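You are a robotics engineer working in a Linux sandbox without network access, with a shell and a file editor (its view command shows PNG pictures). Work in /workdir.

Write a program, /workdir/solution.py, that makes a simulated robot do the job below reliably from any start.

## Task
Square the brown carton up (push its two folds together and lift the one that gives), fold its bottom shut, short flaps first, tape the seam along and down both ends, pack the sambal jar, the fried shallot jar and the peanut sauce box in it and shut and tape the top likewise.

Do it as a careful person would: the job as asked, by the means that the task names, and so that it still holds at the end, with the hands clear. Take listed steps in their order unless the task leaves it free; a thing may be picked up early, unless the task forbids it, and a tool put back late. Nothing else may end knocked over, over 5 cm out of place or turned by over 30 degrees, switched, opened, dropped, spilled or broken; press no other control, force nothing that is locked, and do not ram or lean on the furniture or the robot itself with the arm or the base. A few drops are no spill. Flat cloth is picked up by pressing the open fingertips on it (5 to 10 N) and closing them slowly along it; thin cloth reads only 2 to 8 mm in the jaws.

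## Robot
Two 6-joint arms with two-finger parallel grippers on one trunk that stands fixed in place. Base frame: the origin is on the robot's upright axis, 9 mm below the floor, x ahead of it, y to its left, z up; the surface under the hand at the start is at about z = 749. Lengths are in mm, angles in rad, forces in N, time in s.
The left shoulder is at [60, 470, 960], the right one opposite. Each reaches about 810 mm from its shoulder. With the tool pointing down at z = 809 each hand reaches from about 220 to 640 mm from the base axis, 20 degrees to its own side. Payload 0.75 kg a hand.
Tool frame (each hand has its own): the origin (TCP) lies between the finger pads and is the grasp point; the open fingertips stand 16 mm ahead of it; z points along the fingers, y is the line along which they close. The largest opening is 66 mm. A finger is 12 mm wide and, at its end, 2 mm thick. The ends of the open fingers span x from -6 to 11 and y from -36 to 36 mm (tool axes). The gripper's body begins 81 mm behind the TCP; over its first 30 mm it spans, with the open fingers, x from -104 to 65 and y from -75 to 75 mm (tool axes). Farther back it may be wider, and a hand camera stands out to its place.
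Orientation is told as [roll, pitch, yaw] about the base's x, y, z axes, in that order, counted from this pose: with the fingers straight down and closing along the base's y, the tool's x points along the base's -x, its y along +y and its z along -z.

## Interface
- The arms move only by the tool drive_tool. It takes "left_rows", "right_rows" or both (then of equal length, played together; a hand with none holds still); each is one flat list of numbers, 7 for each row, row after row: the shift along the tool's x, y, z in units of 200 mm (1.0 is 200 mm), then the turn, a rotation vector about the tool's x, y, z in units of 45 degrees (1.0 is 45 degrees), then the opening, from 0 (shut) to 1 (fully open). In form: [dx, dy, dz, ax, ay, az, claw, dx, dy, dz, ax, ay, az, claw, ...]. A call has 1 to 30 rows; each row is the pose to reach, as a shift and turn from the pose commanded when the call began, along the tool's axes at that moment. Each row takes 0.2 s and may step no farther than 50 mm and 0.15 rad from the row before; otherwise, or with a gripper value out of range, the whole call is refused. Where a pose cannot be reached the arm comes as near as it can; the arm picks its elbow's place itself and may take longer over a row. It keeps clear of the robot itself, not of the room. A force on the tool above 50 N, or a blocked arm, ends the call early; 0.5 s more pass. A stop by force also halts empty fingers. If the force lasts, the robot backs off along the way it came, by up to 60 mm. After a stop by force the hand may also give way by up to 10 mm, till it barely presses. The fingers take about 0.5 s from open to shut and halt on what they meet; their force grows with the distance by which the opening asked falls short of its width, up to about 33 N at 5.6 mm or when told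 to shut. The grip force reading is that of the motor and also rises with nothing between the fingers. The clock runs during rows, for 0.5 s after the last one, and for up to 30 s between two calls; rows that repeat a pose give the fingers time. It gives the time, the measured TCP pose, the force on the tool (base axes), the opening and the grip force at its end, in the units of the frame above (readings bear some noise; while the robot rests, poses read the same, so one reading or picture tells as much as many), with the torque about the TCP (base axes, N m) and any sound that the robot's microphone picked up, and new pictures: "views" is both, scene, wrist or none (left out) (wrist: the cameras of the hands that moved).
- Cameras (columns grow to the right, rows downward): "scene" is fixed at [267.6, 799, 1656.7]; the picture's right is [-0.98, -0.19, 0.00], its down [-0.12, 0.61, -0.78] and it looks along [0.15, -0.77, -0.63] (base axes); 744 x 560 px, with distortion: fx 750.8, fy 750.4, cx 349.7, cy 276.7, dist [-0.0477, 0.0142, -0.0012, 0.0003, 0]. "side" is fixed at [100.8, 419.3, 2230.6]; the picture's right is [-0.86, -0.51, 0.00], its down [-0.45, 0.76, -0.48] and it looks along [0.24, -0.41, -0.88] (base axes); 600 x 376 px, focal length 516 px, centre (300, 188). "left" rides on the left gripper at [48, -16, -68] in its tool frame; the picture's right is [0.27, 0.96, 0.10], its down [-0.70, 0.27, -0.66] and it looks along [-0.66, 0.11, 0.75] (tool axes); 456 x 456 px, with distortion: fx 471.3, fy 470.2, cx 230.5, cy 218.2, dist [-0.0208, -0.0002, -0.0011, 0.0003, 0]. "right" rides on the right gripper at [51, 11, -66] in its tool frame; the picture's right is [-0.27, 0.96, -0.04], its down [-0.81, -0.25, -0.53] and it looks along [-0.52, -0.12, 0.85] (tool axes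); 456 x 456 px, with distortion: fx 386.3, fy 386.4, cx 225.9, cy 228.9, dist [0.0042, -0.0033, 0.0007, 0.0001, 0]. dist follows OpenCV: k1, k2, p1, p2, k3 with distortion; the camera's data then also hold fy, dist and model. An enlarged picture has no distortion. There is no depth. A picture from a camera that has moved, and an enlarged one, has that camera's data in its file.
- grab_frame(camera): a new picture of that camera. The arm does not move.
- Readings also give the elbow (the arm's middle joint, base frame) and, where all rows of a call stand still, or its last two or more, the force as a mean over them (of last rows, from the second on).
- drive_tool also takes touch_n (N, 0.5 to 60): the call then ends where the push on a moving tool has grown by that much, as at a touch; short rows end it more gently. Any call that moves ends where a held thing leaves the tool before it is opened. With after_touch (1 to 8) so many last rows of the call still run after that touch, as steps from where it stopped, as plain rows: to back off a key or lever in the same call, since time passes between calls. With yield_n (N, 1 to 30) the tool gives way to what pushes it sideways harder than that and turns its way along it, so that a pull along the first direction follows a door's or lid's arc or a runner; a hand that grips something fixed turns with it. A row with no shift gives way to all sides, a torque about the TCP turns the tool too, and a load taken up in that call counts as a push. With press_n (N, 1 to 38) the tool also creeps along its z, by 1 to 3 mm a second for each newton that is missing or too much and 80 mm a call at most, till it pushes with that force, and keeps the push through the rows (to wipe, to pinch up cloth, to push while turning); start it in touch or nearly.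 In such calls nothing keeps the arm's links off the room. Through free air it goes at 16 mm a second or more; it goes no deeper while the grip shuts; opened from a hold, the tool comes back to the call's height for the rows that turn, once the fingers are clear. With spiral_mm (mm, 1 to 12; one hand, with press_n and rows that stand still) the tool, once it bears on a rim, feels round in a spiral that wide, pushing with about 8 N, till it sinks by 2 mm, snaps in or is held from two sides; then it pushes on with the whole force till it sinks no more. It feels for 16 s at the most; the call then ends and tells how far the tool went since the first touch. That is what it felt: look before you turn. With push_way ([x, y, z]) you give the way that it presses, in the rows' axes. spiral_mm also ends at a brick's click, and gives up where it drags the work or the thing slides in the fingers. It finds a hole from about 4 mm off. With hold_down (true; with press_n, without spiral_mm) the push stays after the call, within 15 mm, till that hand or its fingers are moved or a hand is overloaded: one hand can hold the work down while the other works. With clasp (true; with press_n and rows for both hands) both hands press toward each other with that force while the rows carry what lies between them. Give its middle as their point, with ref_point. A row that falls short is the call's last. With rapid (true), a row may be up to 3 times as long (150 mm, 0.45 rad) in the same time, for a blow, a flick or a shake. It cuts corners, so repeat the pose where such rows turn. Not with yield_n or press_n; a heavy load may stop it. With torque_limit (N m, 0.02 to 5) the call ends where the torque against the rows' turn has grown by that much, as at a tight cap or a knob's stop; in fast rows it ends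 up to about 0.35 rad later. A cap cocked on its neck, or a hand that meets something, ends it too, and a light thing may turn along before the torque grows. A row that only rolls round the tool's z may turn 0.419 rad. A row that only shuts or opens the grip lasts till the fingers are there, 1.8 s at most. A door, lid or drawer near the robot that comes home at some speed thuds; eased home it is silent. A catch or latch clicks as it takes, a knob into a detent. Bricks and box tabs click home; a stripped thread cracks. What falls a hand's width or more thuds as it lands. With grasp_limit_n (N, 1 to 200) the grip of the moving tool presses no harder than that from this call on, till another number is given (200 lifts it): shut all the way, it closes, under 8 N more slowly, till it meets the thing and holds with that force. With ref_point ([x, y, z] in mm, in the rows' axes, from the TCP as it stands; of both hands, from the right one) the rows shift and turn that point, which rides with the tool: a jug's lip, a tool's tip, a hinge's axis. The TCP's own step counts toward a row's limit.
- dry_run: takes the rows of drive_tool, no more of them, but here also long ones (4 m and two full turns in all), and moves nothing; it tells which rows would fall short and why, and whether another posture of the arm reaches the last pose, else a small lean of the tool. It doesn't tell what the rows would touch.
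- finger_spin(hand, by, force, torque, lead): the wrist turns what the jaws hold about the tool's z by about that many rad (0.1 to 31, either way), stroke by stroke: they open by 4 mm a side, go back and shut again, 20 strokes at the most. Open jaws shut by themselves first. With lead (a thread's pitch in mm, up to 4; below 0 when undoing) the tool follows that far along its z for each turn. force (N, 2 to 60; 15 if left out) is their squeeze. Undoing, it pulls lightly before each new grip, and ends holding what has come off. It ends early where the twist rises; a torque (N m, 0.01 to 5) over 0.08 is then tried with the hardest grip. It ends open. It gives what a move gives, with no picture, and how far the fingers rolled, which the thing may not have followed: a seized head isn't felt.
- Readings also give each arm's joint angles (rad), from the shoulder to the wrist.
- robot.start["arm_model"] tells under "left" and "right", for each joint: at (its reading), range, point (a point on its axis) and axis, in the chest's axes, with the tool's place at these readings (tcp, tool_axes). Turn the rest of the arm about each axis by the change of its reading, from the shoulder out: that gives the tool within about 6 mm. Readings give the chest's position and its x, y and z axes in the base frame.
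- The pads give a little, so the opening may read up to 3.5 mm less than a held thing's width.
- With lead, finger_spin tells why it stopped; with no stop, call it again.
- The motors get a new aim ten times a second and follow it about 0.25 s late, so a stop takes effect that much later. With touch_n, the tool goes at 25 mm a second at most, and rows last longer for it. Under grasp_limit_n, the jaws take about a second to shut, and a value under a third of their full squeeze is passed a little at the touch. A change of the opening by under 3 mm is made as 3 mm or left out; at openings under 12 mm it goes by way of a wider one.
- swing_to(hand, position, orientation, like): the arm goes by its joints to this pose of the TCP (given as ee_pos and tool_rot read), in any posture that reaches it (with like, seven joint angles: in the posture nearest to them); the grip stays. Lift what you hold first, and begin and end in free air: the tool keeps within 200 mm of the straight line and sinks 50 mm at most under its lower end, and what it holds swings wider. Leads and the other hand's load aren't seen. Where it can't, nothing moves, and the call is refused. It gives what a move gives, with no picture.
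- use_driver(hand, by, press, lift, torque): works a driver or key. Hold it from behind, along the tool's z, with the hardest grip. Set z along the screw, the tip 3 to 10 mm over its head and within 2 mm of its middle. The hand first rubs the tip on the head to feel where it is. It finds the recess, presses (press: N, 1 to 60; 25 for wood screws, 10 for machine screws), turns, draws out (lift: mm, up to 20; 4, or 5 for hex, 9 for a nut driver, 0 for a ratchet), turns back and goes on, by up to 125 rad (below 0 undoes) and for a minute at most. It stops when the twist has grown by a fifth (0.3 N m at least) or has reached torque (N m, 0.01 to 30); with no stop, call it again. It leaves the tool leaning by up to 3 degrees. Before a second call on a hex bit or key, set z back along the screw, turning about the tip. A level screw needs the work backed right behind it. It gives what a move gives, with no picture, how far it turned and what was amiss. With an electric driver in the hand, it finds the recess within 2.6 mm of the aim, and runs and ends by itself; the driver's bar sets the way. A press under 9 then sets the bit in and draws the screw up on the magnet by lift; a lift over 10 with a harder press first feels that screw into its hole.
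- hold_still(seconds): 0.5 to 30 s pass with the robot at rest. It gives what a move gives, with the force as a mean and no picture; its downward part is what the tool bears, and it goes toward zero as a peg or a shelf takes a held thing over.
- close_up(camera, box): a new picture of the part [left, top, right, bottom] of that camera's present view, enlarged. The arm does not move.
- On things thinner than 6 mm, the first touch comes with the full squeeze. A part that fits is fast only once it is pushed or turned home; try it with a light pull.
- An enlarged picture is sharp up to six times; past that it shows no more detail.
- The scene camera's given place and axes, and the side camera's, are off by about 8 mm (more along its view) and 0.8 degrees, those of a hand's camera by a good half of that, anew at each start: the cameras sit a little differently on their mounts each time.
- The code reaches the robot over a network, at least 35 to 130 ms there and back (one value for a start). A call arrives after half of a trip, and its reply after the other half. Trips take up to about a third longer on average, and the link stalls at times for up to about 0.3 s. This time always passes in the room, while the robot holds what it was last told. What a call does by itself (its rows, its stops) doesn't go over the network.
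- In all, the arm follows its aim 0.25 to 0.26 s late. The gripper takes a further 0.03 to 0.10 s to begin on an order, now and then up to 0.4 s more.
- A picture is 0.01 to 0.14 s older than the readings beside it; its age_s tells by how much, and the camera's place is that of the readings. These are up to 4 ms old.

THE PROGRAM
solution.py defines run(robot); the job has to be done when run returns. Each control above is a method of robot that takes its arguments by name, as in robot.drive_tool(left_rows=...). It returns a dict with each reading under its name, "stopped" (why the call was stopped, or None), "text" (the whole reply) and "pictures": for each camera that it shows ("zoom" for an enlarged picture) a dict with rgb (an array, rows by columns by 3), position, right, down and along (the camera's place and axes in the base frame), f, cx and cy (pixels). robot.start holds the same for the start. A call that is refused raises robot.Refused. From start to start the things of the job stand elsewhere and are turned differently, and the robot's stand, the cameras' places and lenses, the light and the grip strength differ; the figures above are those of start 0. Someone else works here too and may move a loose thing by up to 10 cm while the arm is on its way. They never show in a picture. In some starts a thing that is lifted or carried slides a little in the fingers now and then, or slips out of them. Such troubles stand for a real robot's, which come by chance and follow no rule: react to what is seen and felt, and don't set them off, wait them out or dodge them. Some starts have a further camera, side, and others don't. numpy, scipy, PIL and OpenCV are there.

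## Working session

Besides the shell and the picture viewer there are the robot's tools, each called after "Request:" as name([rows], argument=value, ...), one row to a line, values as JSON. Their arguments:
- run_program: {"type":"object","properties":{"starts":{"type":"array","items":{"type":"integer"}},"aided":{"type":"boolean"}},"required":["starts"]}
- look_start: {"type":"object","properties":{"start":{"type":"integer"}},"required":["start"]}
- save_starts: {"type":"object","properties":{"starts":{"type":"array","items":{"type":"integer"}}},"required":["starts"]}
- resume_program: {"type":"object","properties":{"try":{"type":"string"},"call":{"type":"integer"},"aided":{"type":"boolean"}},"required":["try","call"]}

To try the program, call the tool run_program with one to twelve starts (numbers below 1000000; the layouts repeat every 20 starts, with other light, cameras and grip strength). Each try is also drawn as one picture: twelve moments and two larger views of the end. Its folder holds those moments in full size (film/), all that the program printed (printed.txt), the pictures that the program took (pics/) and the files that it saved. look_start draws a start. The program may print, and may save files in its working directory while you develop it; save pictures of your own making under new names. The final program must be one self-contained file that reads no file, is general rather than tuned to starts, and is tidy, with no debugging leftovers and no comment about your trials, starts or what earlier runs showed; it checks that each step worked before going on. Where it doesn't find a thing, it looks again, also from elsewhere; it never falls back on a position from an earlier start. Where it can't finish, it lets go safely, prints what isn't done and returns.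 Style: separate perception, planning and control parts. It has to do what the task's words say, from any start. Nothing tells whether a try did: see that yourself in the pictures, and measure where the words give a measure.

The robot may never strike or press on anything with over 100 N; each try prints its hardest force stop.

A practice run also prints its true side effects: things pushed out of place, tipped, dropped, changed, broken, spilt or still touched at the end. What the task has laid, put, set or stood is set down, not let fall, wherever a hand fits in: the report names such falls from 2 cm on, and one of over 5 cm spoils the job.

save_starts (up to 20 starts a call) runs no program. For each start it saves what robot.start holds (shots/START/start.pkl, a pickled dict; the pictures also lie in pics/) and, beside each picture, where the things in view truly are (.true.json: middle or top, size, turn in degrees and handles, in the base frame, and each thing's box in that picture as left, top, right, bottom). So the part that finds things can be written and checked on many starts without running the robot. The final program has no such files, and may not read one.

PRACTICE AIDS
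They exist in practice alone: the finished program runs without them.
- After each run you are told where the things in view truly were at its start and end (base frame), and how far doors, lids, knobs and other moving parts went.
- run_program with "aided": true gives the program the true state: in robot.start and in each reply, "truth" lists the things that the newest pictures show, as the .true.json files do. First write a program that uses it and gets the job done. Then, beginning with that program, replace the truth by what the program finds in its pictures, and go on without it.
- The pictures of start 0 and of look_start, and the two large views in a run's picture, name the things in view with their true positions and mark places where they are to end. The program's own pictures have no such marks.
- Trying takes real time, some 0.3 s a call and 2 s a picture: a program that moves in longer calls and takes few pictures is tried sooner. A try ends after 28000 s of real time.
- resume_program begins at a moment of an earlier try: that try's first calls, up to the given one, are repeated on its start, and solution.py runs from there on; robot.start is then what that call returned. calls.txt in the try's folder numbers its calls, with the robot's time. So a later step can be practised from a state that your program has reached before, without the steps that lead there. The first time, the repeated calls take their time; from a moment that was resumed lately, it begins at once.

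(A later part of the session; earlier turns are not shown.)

View /workdir/tmp/v.png

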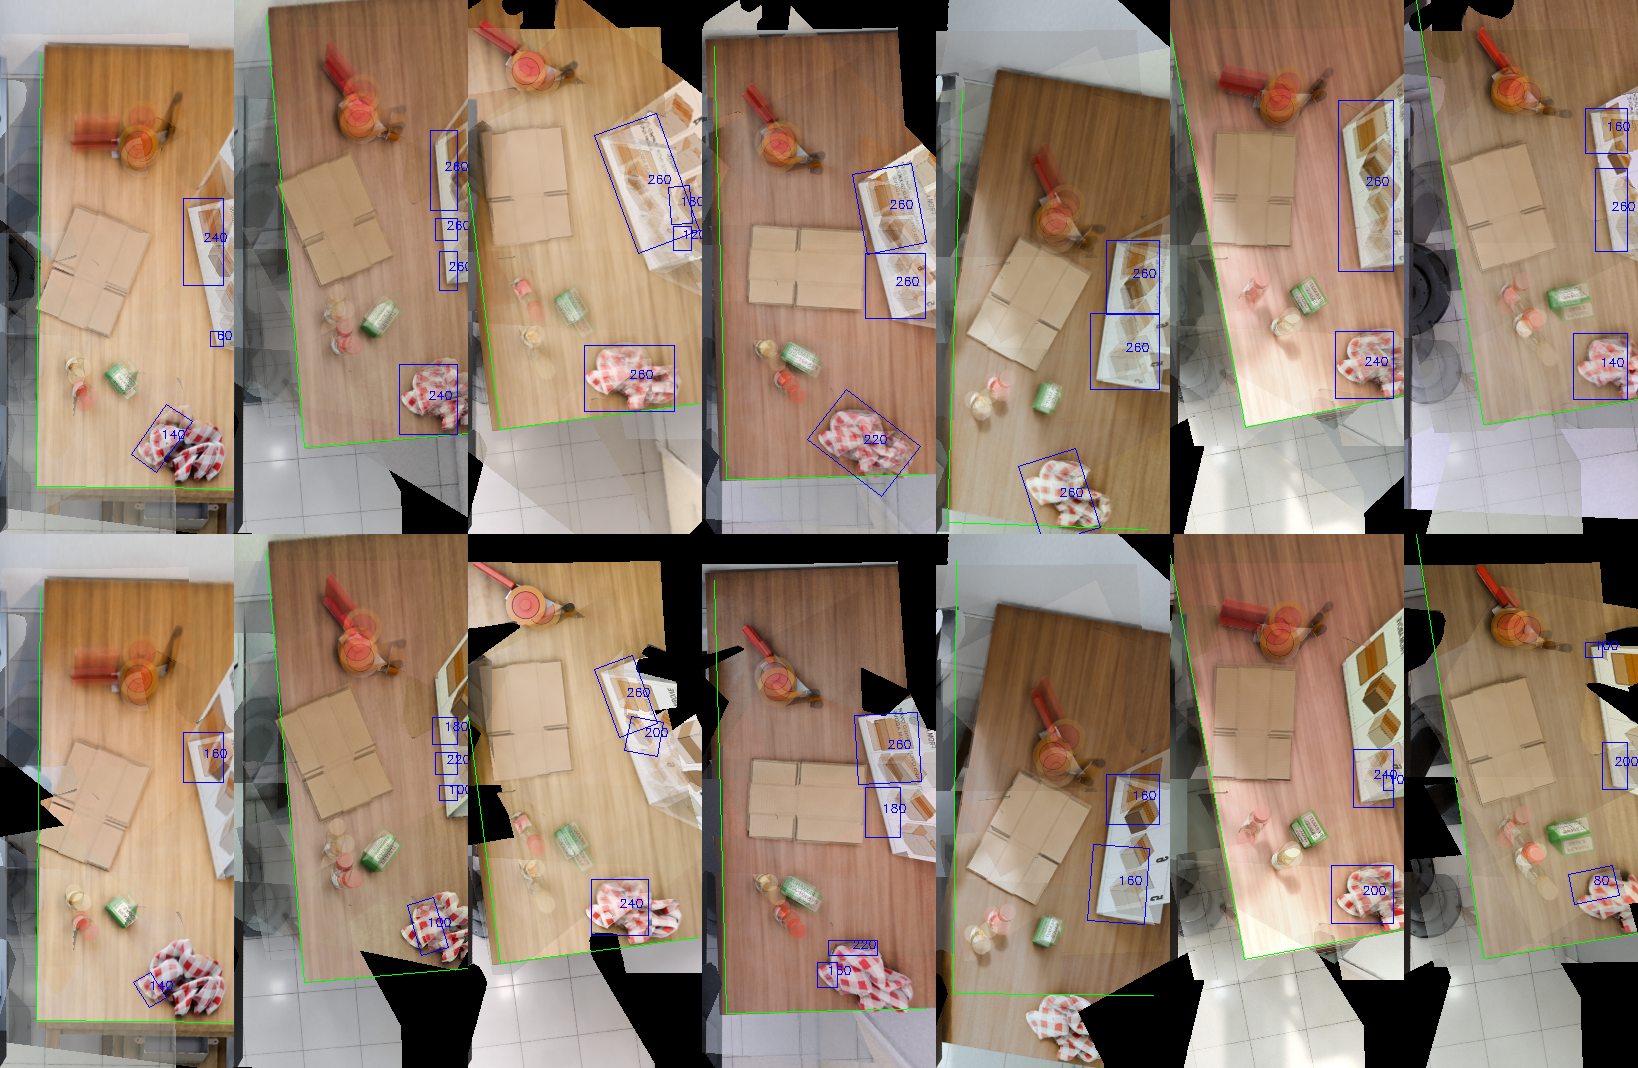

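```bash
cd /workdir && wc -l src/* exp/stub.py && cat b.sh && cat src/a_geometry.py src/f_model.py
```

```text
   156 src/a_geometry.py
   183 src/b_kinematics.py
   234 src/c_control.py
   246 src/d_vision.py
    90 src/dev.py
   250 src/e2_wire.py
    53 src/e2x_table.py
   114 src/e_calib.py
   122 src/f_model.py
   165 src/g_route.py
   265 src/h_plan.py
   329 src/i_skills.py
    92 src/j_job.py
    75 exp/stub.py
  2374 total
#!/bin/bash
# b.sh harness.py [resume state path or -] [stop step]
cd /workdir; R=None; [ -n "$2" ] && [ "$2" != - ] && R="'$2'"; echo "RESUME=$R; STOP=${3:-None}" > tmp/cfg.py
cat src/a_geometry.py src/b_kinematics.py src/c_control.py src/f_model.py src/d_vision.py src/e_calib.py src/e2*.py src/g_route.py src/h_plan.py src/h2*.py src/i_skills.py src/j_job.py src/dev.py tmp/cfg.py $1 2>/dev/null > solution.py; python3 -m py_compile solution.py
import functools
import itertools
from dataclasses import dataclass, field, replace

import cv2
import numpy as np
from scipy.spatial.transform import Rotation

# ======================================================================================
# Geometry. Lengths are in mm, angles in rad, poses are 4 x 4 matrices in the base frame.
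# ======================================================================================

X, Y, UP = np.eye(3)
HANDS = ("left", "right")
OTHER = {"left": "right", "right": "left"}
rad, deg = np.radians, np.degrees


class Trouble(Exception):
    """A step cannot be planned or did not work."""


def vec(*values):
    return np.array(values, float)


def norm(v):
    return np.linalg.norm(v, axis=-1)


def unit(v):
    v = np.asarray(v, float)
    return v / np.maximum(norm(v), 1e-12)[..., None]


def wrap(angle, period=2 * np.pi):
    return (angle + period / 2) % period - period / 2


def heading(v):
    return np.arctan2(v[1], v[0])


def along(yaw):
    return vec(np.cos(yaw), np.sin(yaw), 0)


def level(v):
    return np.asarray(v, float) * [1, 1, 0]


def expm(rotvec):
    return cv2.Rodrigues(np.asarray(rotvec, float))[0]


def logm(R):
    return Rotation.from_matrix(R).as_rotvec()


def frame(R=np.eye(3), p=(0, 0, 0)):
    T = np.eye(4)
    T[:3, :3], T[:3, 3] = R, p
    return T


def shift(*p):
    return frame(p=np.ravel(p))


def spin(axis, angle):
    """Turn about coordinate axis 0, 1 or 2; an array of angles gives an array of poses."""
    T = np.zeros(np.shape(angle) + (4, 4))
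    i, j = (axis + 1) % 3, (axis + 2) % 3
    T[..., axis, axis] = T[..., 3, 3] = 1
    T[..., i, i] = T[..., j, j] = np.cos(angle)
    T[..., j, i] = np.sin(angle)
    T[..., i, j] = -T[..., j, i]
    return T


def planar(x, y, z, yaw):
    return shift(x, y, z) @ spin(2, yaw)


def nudge(v):
    """Pose from three shifts and a rotation vector."""
    return frame(expm(v[3:6]), v[:3])


def about(point, rotvec):
    R = expm(rotvec)
    return frame(R, point - R @ point)


def inv(T):
    return frame(T[:3, :3].T, -T[:3, :3].T @ T[:3, 3])


def apply(T, points):
    return np.asarray(points, float) @ T[:3, :3].T + T[:3, 3]


def gap(A, B):
    """Distance and angle between two poses."""
    cos = (np.einsum("...ij,...ij", A[..., :3, :3], B[..., :3, :3]) - 1) / 2
    return norm(A[..., :3, 3] - B[..., :3, 3]), np.arccos(np.clip(cos, -1, 1))


def blend(A, B, t):
    R = A[:3, :3] @ expm(t * logm(A[:3, :3].T @ B[:3, :3]))
    return frame(R, (1 - t) * A[:3, 3] + t * B[:3, 3])


def aim(z, x=None, y=None):
    """Axes with this z, and with x or y as near as can be to the direction given."""
    z = unit(z)
    x = unit(np.cross(y, z) if x is None else x - z * (x @ z))
    return np.c_[x, np.cross(z, x), z]


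def lean(toward, angle):
    """The direction straight down, swung by an angle toward a level direction."""
    return unit(level(toward)) * np.sin(angle) - UP * np.cos(angle)


CORNERS = np.array(list(itertools.product((-1., 1.), repeat=3)))


@dataclass
class Box:
    pose: np.ndarray
    half: np.ndarray

    @classmethod
    def spanning(cls, low, high, pose=np.eye(4)):
        low, high = np.asarray(low, float), np.asarray(high, float)
        return cls(pose @ shift((low + high) / 2), np.abs(high - low) / 2)

    def corners(self):
        return apply(self.pose, CORNERS * self.half)

    def distance(self, points):
        out = np.abs((points - self.pose[:3, 3]) @ self.pose[:3, :3]) - self.half
        return norm(np.maximum(out, 0)) + np.minimum(out.max(-1), 0)

    def hides(self, points, eye):
        start = (points - self.pose[:3, 3]) @ self.pose[:3, :3]
        way = (eye - points) @ self.pose[:3, :3] + 1e-9
        a, b = (-self.half - start) / way, (self.half - start) / way
        return np.maximum(np.minimum(a, b).max(-1), 0) < np.minimum(np.maximum(a, b).min(-1), 1)


def beads(a, b, count):
    """A row of spheres (x, y, z, radius) from one to another."""
    return np.linspace(a, b, count)


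# ======================================================================================
# Models of the things
# ======================================================================================

SIDES = (X, Y, -X, -Y)                       # outward from a carton's walls; even ones are short
END = {"left": -1, "right": 1}               # the end of the carton at which each hand works
FAR, NEAR = 1, 3                             # its long sides, as it stands before the robot
UPPER, LOWER = 0, 1


@dataclass
class Carton:
    """The carton as a tube. Its frame lies in its middle, with x along its length and z along the tube.

    flaps holds how far each flap is folded in, at the +z end and at the -z end; skew is how
    far the short walls lean toward +x from the wall at -y.
    """
    pose: np.ndarray
    flaps: np.ndarray = field(default_factory=lambda: np.zeros((2, 4)))
    skew: float = 0.

    BOARD, FLAP = 3.6, 71.2
    HALF = vec(101.8, 71.8, 0)               # to the middle of the board
    HINGE = (44.2, 48.)                      # along z, for short and long flaps
    SPAN = (67.2, 97.3)                      # half of their widths
    OUTER = vec(103.6, 73.6, 50.)            # half of its size when shut
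    RIM = HINGE[1] + FLAP

    @classmethod
    def lying(cls, base, skew):
        """The tube on a long wall, given a level frame on the table under that wall's middle."""
        return cls(base @ shift(cls.OUTER[1] * UP) @ spin(0, np.pi / 2), skew=skew)

    def base(self, table):
        return planar(*self.pose[:2, 3], table, heading(self.pose[:, 0]))

    def turned_over(self):
        """The same carton with its frame's z toward its other end."""
        return Carton(self.pose @ spin(0, np.pi), self.flaps[::-1, [0, 3, 2, 1]])

    def wall(self, side):
        """Frame in the middle of a wall, with x outward and z along the tube."""
        shear = np.array([[1, np.sin(self.skew), 0], [0, np.cos(self.skew), 0], [0, 0, 1]])
        foot = -self.HALF * Y
        middle = foot + shear @ (SIDES[side] * self.HALF - foot)
        return self.pose @ planar(*middle, heading(SIDES[side]) - (0 if side % 2 else self.skew))

    def flap(self, side, angle=None, end=UPPER):
        """Frame in the middle of a flap's hinge, with x out of its outer face and z along the flap."""
        angle = self.flaps[end, side] if angle is None else angle
        return self.wall(side) @ spin(0, end * np.pi) @ shift(0, 0, self.HINGE[side % 2]) @ spin(1, -angle)

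    def panels(self):
        """Its four walls and eight flaps."""
        half = self.BOARD / 2
        walls = [Box(self.wall(s), vec(half, self.HALF[1 - s % 2], self.HINGE[s % 2])) for s in range(4)]
        return walls + [Box.spanning((-half, -self.SPAN[s % 2], 0), (half, self.SPAN[s % 2], self.FLAP), self.flap(s, end=e))
                        for e in (UPPER, LOWER) for s in range(4)]

    def bounds(self):
        corners = apply(inv(self.pose), np.concatenate([panel.corners() for panel in self.panels()]))
        return Box.spanning(corners.min(0), corners.max(0), self.pose)


@dataclass
class Good:
    """A jar or box to be packed. Its frame lies under its middle, with x along a box's long side."""
    name: str
    pose: np.ndarray
    size: np.ndarray
    round: bool

    LID = .85                        # of a jar's width

    def box(self):
        return Box(self.pose @ shift(self.size[2] / 2 * UP), self.size / 2)

    def spheres(self):
        radius = self.size[1] / 2 + 5
        ends = vec(0, 0, self.size[2] / 2 - 20) if self.round else vec(self.size[0] / 2 - 20, 0, 0)
        return np.c_[apply(self.box().pose, [-ends, ends]), [radius, radius]]


@dataclass
class Gun:
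    """The tape gun. As it lies on its side, its frame is under its middle, with x from handle to head."""
    pose: np.ndarray

    ROLLER, ROLLER_RADIUS = vec(141.5, -49.5, 29), 12.
    ROLL, ROLL_RADIUS = vec(36, 9.5, 0), 54.
    MASS, BALANCE = .4, vec(25, 0, 29)
    GRASP = tips_at(vec(-38, -18, 22), TOOL_DOWN)

    def boxes(self):
        spans = [((-18, -45, 0), (90, 64, 56)), ((80, -62, 0), (154, -10, 58)), ((-153, -30, 0), (-18, -6, 46))]
        return [Box.spanning(*span, self.pose) for span in spans]

    def spheres(self):
        spheres = np.r_[[(*(self.ROLL + 32 * along(a) + 29 * UP), 30) for a in np.arange(8) * np.pi / 4],
                        *[beads((135, -42, z, 20), (105, -28, z, 22), 2) for z in (14, 44)],
                        beads((-140, -18, 29, 20), (-30, -18, 29, 20), 6)]
        return np.c_[apply(self.pose, spheres[:, :3]), spheres[:, 3]]


@dataclass
class Scene:
    """What is known of the table and the things on it."""
    table: float
    fixtures: list                   # boxes round what is to be left alone
    carton: Carton = None
    gun: Gun = None
    goods: dict = field(default_factory=dict)
    packed: list = field(default_factory=list)
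    bare: object = None              # function: how far points lie inside the bare table top

    def boxes(self, *but):
        things = {name: [good.box()] for name, good in self.goods.items()}
        things["table"] = [Box.spanning((150, -1200, 0), (1500, 900, self.table))]
        things["carton"] = self.carton.panels() if self.carton else []
        things["gun"] = self.gun.boxes() if self.gun else []
        return self.fixtures + [box for name, boxes in things.items() if name not in but for box in boxes]
```

```bash
cd /workdir && cat src/d_vision.py src/e_calib.py
```

```text
# ======================================================================================
# Perception: pictures, edges and model fitting
# ======================================================================================

COLOUR_AXES = np.array([[.33, .33, .33], [1.2, -1.2, 0], [.6, .6, -1.2]], np.float32)


def camera_pose(picture):
    U, _, V = np.linalg.svd(np.c_[picture["right"], picture["down"], picture["along"]])
    return frame(U @ V, picture["position"])


def sample(image, pixels, mode=cv2.INTER_LINEAR):
    """An image's values at pixels given in an array of any shape; zero outside it."""
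    flat = np.asarray(pixels, np.float32).reshape(-1, 2)
    grid = np.resize(flat, (len(flat) // 1024 + 1, 1024, 2))
    values = cv2.remap(image, grid, None, mode).reshape((-1,) + image.shape[2:])
    return values[:len(flat)].reshape(np.shape(pixels)[:-1] + image.shape[2:])


def edge_directions(colour, shown, blur):
    """Directions across an image's edges, as vectors of the doubled angle with a length of up to one."""
    turned = ((cv2.Sobel(colour, -1, 1, 0) + 1j * cv2.Sobel(colour, -1, 0, 1)) ** 2).sum(2) / 16
    size = np.abs(turned) + 1e-9
    turned = turned / size * np.clip((np.sqrt(size) - .02) / .08, 0, 1) * cv2.erode(shown.astype(np.uint8), np.ones((3, 3)))
    return cv2.GaussianBlur(np.dstack([turned.real, turned.imag]).astype(np.float32), (0, 0), blur)


class View:
    """A picture with its camera's lens and pose, and a mask of what the robot leaves clear."""

    def __init__(self, picture, camera, joints=None):
        self.camera, self.joints = camera, joints
        self.rgb = np.ascontiguousarray(picture["rgb"])
        self.focal = vec(picture["f"], picture.get("fy", picture["f"]))
        self.centre = vec(picture["cx"], picture["cy"]) - .5
        self.dist = np.array(picture.get("dist", np.zeros(5)), float)
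        self.told = self.pose = camera_pose(picture)
        self.colour = cv2.GaussianBlur(self.rgb.astype(np.float32) @ COLOUR_AXES.T, (0, 0), .6)
        self.set_clear(np.ones(self.rgb.shape[:2], np.uint8))

    def set_clear(self, clear):
        self.room = cv2.distanceTransform(np.pad(clear, 1), cv2.DIST_L2, 3)[1:-1, 1:-1].copy()

    @property
    def eye(self):
        return self.pose[:3, 3]

    def depth(self, points):
        return (points - self.eye) @ self.pose[:3, 2]

    def pixel_size(self, points):
        return np.maximum(self.depth(points), 1) / self.focal[0]

    def project(self, points):
        d = (points - self.eye) @ self.pose[:3, :3]
        x, y = np.moveaxis(d[..., :2] / np.maximum(d[..., 2:], 1), -1, 0)
        k1, k2, p1, p2, _ = self.dist
        r = x * x + y * y
        near, grow = r < 1, 1 + k1 * np.minimum(r, 1) + k2 * np.minimum(r, 1) ** 2
        return self.centre + self.focal * np.stack([x * grow + near * (2 * p1 * x * y + p2 * (r + 2 * x * x)),
                                                    y * grow + near * (2 * p2 * x * y + p1 * (r + 2 * y * y))], -1)

    def rays(self, pixels):
        flat = (np.reshape(pixels, (-1, 1, 2)) - self.centre) / self.focal
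        flat = cv2.undistortPoints(flat, np.eye(3), self.dist).reshape(-1, 2)
        return unit(np.c_[flat, np.ones(len(flat))] @ self.pose[:3, :3].T).reshape(np.shape(pixels)[:-1] + (3,))

    def on_level(self, pixels, z):
        rays = self.rays(pixels)
        return self.eye + rays * (z - self.eye[2]) / np.minimum(rays[..., 2:], -1e-3)

    def shows(self, points, margin=2.):
        return (sample(self.room, self.project(points)) > margin) & (self.depth(points) > 20)

    def outline(self, points, tangents):
        """Pixels of edge points, and unit normals of the edges there."""
        pixels = self.project(points)
        return pixels, unit(self.project(points + tangents) - pixels)[..., ::-1] * [1, -1]

    def tones(self, soften):
        """The picture in logarithmic brightness and tints, in which light and shade differ little."""
        return cv2.GaussianBlur(np.log(self.rgb.astype(np.float32) + 25) @ COLOUR_AXES.T, (0, 0), soften)

    def cover(self, mask, centres, radii):
        """Blank in a mask the hull of some spheres."""
        front = self.depth(centres) > 12
        if front.any():
            ring = np.array([self.pose[:3, :3] @ along(a) for a in np.arange(8) * np.pi / 4])
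            pixels = self.project(centres[front, None] + radii[front, None, None] * ring).reshape(-1, 2)
            cv2.fillConvexPoly(mask, cv2.convexHull(np.clip(pixels, -8000, 8000).astype(np.int32)), 0)


class Cameras:
    """Takes pictures and gives them their calibrated poses."""

    def __init__(self, rig, start):
        self.rig = rig
        pictures = start["pictures"]
        self.wide = {name: View(pictures[name], name) for name in ("scene", "side") if name in pictures}
        self.fix = {name: np.zeros(6) for name in self.wide}
        self.lens = {h: View(pictures[h], h) for h in HANDS}
        self.on_tool = {h: inv(rig.arms[h].read_pose(start)) @ self.lens[h].told for h in HANDS}

    def mount(self, hand):
        told, error = self.on_tool[hand], self.rig.arms[hand].mount
        return frame(error[:3, :3] @ told[:3, :3], told[:3, 3] + error[:3, 3])

    def place(self, view):
        """Set a view's pose by the calibration as it stands."""
        if view.camera in HANDS:
            view.pose = self.rig.arms[view.camera].tool(view.joints) @ self.mount(view.camera)
        else:
            view.pose = view.told @ nudge(self.fix[view.camera])
        return view

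    def _view(self, picture, camera, margin):
        view = View(picture, camera)
        if camera in HANDS:
            view.joints = self.rig.arms[camera].ideal_joints(view.told @ inv(self.on_tool[camera]),
                                                             self.rig.joints(camera))
        return self.mask_robot(self.place(view), margin)

    def mask_robot(self, view, margin=2.):
        clear = np.ones(view.rgb.shape[:2], np.uint8)
        for hand, arm in self.rig.arms.items():
            frames = arm.links(self.rig.joints(hand))
            parts = arm.parts(self.rig.opening(hand))
            for link, spheres in parts[-2:] if hand == view.camera else parts:
                view.cover(clear, apply(frames[link], spheres[:, :3]), spheres[:, 3] + margin)
        view.set_clear(clear)
        return view

    def take(self, camera, margin=2.):
        return self._view(self.rig.robot.grab_frame(camera=camera)["pictures"][camera], camera, margin)

    def enlarge(self, camera, point, radius):
        """An enlarged picture of a fixed camera round a point."""
        wide = self.place(self.wide[camera])
        size = vec(*wide.rgb.shape[1::-1])
        half = size / size[1] * np.clip(radius / wide.pixel_size(point), size[1] / 12, size[1] / 2)
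        middle = np.clip(wide.project(point), half, size - half)
        box = [int(v) for v in (*(middle - half), *(middle + half))]
        return self._view(self.rig.robot.close_up(camera=camera, box=box)["pictures"]["zoom"], camera, 3.)


def solve(residuals, start, scale, softness, mean=None, rounds=2, trust=.5):
    """Robust least squares with a prior (mean, scale) on the unknowns; gives them and their spread."""
    mean = start if mean is None else mean
    z, eye = (start - mean) / scale, np.eye(len(start))
    for _ in range(rounds):
        r = residuals(mean + z * scale)
        J = np.array([(residuals(mean + (z + 1e-3 * e) * scale) - r) / 1e-3 for e in eye]).T
        step = 0 * z
        for _ in range(12):
            weight = trust / (1 + ((r + J @ step) / softness) ** 2)
            H = J.T @ (J * weight[:, None]) + eye
            step = np.linalg.solve(H, -J.T @ (weight * r) - z)
        z = z + step
    residuals(mean + z * scale)
    return mean + z * scale, np.sqrt(np.diag(np.linalg.inv(H))) * scale


class Edges:
    """The picture's edges that lie nearest to a model's edge points, within a reach (pixels).

    With innermost, the first strong edge from the model's inside outward is taken instead.
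    """

    def __init__(self, view, points, tangents, reach, visible=True, innermost=False, weakest=2.5):
        self.view = view
        pixels, normals = view.outline(points, tangents)
        self.shown = view.shows(points, reach + 1) & visible
        pixels, normals = pixels[self.shown], normals[self.shown]
        offsets = np.arange(-reach - 1, reach + 1.01, .5)
        across = pixels[:, None] + offsets[:, None] * normals[:, None]
        profile = np.mean([sample(view.colour, across + t * normals[:, None, ::-1] * [1, -1], cv2.INTER_CUBIC)
                           for t in (-3, -1.5, 0, 1.5, 3)], 0)
        slope = norm(profile[:, 2:] - profile[:, :-2])
        before, here, after, offsets = slope[:, :-2], slope[:, 1:-1], slope[:, 2:], offsets[2:-2]
        floor = np.maximum(weakest, (.4 if innermost else .15) * here.max(1, keepdims=True))
        peak = (here >= before) & (here > after) & (here > floor)
        best = (peak if innermost else peak * np.sqrt(here) * np.exp(-2 * (offsets / reach) ** 2)).argmax(1)
        a, b, c = (v[np.arange(len(best)), best] for v in (before, here, after))
        offset = offsets[best] + .25 * (a - c) / np.minimum(a - 2 * b + c, -1e-6)
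        found = peak.any(1)
        self.index = np.flatnonzero(self.shown)[found]
        self.normals = normals[found]
        self.pixels = (pixels + normals * offset[:, None])[found]

    def misses(self, points):
        return ((self.view.project(points[self.index]) - self.pixels) * self.normals).sum(1)

    def hits(self, points, within=1.):
        return int((np.abs(self.misses(points)) < within).sum())


class Plan:
    """A level grid of square cells, into which views are redrawn as seen from above."""

    def __init__(self, middle, half, cell):
        self.cell = cell
        xs, ys = (np.arange(-h, h, cell) for h in half)
        self.points = np.stack(np.broadcast_arrays(xs[None], ys[:, None], 0.), -1) + middle

    def draw(self, view, image):
        return sample(image, view.project(self.points))

    def edge_field(self, view, blur):
        soften = np.clip(.4 * self.cell / view.pixel_size(self.points.mean((0, 1))), .5, 4)
        return edge_directions(self.draw(view, view.tones(soften)), view.shows(self.points), blur / self.cell)

    def match(self, image, pattern, yaws, scales=(1.,)):
        """Best (score, pose, scale) of a pattern: a function of yaw that gives points and their weights."""
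        best = (-np.inf, None, None)
        for yaw, scale in itertools.product(yaws, scales):
            points, weights = pattern(yaw)
            cells = np.round(points[:, :2] * scale / self.cell).astype(int)
            half = np.abs(cells).max(0)
            kernel = np.zeros((2 * half[1] + 1, 2 * half[0] + 1, image.shape[2]), np.float32)
            np.add.at(kernel, (cells[:, 1] + half[1], cells[:, 0] + half[0]), weights)
            score = sum(cv2.filter2D(image[..., c], -1, kernel[..., c], borderType=cv2.BORDER_CONSTANT)
                        for c in range(image.shape[2]))
            row, column = np.unravel_index(score.argmax(), score.shape)
            if score[row, column] / len(points) > best[0]:
                best = (score[row, column] / len(points), planar(*self.points[row, column], yaw), scale)
        return best


def segments(lines, spacing):
    """Points and tangents along straight lines."""
    points, tangents = [], []
    for a, b in np.asarray(lines, float):
        count = max(1, int(norm(b - a) / spacing))
        points.append(a + (b - a) * ((np.arange(count) + .5) / count)[:, None])
        tangents.append(np.tile(unit(b - a), (count, 1)))
    return np.concatenate(points), np.concatenate(tangents)


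def edge_pattern(points, tangents):
    def pattern(yaw):
        doubled = 2 * (np.arctan2(tangents[:, 1], tangents[:, 0]) + yaw + np.pi / 2)
        return apply(spin(2, yaw), points), np.c_[np.cos(doubled), np.sin(doubled)]
    return pattern


# ======================================================================================
# Perception: the flat carton, and calibration of arms and cameras on it
# ======================================================================================

class Blank:
    """The flat carton's upper outline. Its frame lies on the table under its middle, with x
    from the short panel's fold to the long panel's."""

    TOP, HALF = 12., vec(170.5, 119.3)
    OFFSET, SKEW = 70., rad(88)      # from the middle of the wall underneath; the short walls' lean

    def __init__(self):
        def short(x, y):
            return x, y, 7.2 + .035 * (x + 170)

        def long(x, y):
            return x, y, self.TOP

        lines = [(short(-170.3, -42), short(-170.3, 42)), (long(170.5, 46), long(170.5, -46))]
        for corners in ([short(-167.2, 46), short(-167.2, 115.3), short(-32.8, 115.3), short(-32.8, 48)],
                        [long(-27.3, 50), long(-27.3, 119.3), long(167.2, 119.3), long(167.2, 50)]):
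            mirrored = [(x, -y, z) for x, y, z in corners[::-1]]
            lines += [*itertools.pairwise(corners), *itertools.pairwise(mirrored)]
        self.points, self.tangents = segments(lines, 6)

    def edges(self, view, pose, reach):
        return Edges(view, apply(pose, self.points), self.tangents @ pose[:3, :3].T, reach, innermost=True)

    def agreement(self, view, pose):
        """How many outline points lie on edges of a view, and what share of those shown."""
        edges = self.edges(view, pose, 2.5)
        hits = edges.hits(apply(pose, self.points))
        return hits, hits / max(1, edges.shown.sum())

    def search(self, view, middle, half, yaws, scales, blur):
        """Pixels of the outline's best match in a view, with the pose that it has there."""
        plan = Plan(middle + self.TOP * UP, half, 4.)
        _, pose, scale = plan.match(plan.edge_field(view, blur), edge_pattern(self.points, self.tangents), yaws, scales)
        pose = shift(-self.TOP * UP) @ pose
        return view.project(apply(pose, self.points * [scale, scale, 1])), pose

    def sight(self, view, pose, doubt):
        """Shift and turn a view until the carton at this pose lies on its edges; tells whether it does."""
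        told, points, error = view.pose, apply(pose, self.points), np.zeros(6)

        def moved(v):
            view.pose = told @ nudge(v)
            return view

        for span, blur in ((12, 6), (4, 3.5)):
            pixels, _ = self.search(view, pose[:3, 3], (340, 340), heading(pose[:, 0]) + rad(np.linspace(-span, span, 9)),
                                    (.94, .97, 1., 1.03, 1.06), blur)
            error, _ = solve(lambda v: (moved(v).project(points) - pixels).ravel(), error, doubt, 30,
                             mean=np.zeros(6), rounds=3, trust=.005)
        for reach in (10, 7, 5, 3):
            edges = self.edges(view, pose, reach)
            error, _ = solve(lambda v: moved(v) and edges.misses(points), error, doubt, reach / 6, mean=np.zeros(6))
        hits, share = self.agreement(view, pose)
        return hits > 70 and share > .6 and np.abs(error / doubt).max() < 4.5


BLANK = Blank()
FIXED_DOUBT = vec(8, 8, 14, .014, .014, .014)
HAND_DOUBT = vec(10, 10, 10, .06, .06, .06)


def find_blank(view, table):
    """Rough pose of the flat carton anywhere before the robot, or None."""
    told = view.pose
    _, pose = BLANK.search(view, vec(450, -150, table), (420, 640), rad(np.arange(0, 360, 3)), (1.,), 5)
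    seen = BLANK.sight(view, pose, HAND_DOUBT)
    view.pose = told
    return pose if seen else None


def calibrate(cameras, views, pose, pose_doubt=vec(25, 25, 15, .05)):
    """Fit the errors of both arms and of the fixed cameras, and the flat carton's pose, to views of it.

    Gives that pose and the views that agree with the result.
    """
    arms, fixed = cameras.rig.arms, list(cameras.fix)
    scales = [pose_doubt, *[Arm.ERROR_SCALE] * 2, *[FIXED_DOUBT] * len(fixed)]
    scale, cuts = np.concatenate(scales), np.cumsum([len(s) for s in scales])[:-1]

    def adopt(unknowns):
        change, *errors = np.split(unknowns, cuts)
        for hand, error in zip(HANDS, errors):
            arms[hand].set_error(error)
        cameras.fix.update(zip(fixed, errors[2:]))
        return pose @ planar(*change)

    def fit(unknowns, found, softness):
        def misses(v):
            points = apply(adopt(v), BLANK.points)
            return np.concatenate([cameras.place(e.view) and e.misses(points) for e in found])
        return solve(misses, unknowns, scale, softness, mean=0 * scale)[0]

    unknowns, good = 0 * scale, []
    for _ in range(3):
        now = adopt(unknowns)
        good = [v for v in views if cameras.place(v) in good or BLANK.sight(v, now, HAND_DOUBT)]
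        if not good:
            break
        found = [BLANK.edges(v, now, 3) for v in good]
        for softness in (20, 3, .7):
            unknowns = fit(unknowns, found, softness)
        good = [v for v in views if BLANK.agreement(cameras.place(v), adopt(unknowns))[1] > .5]
        if len(good) == len(views):
            break
    if good:
        unknowns = fit(unknowns, [BLANK.edges(v, adopt(unknowns), 2.5) for v in good], .4)
    return adopt(unknowns), good
```

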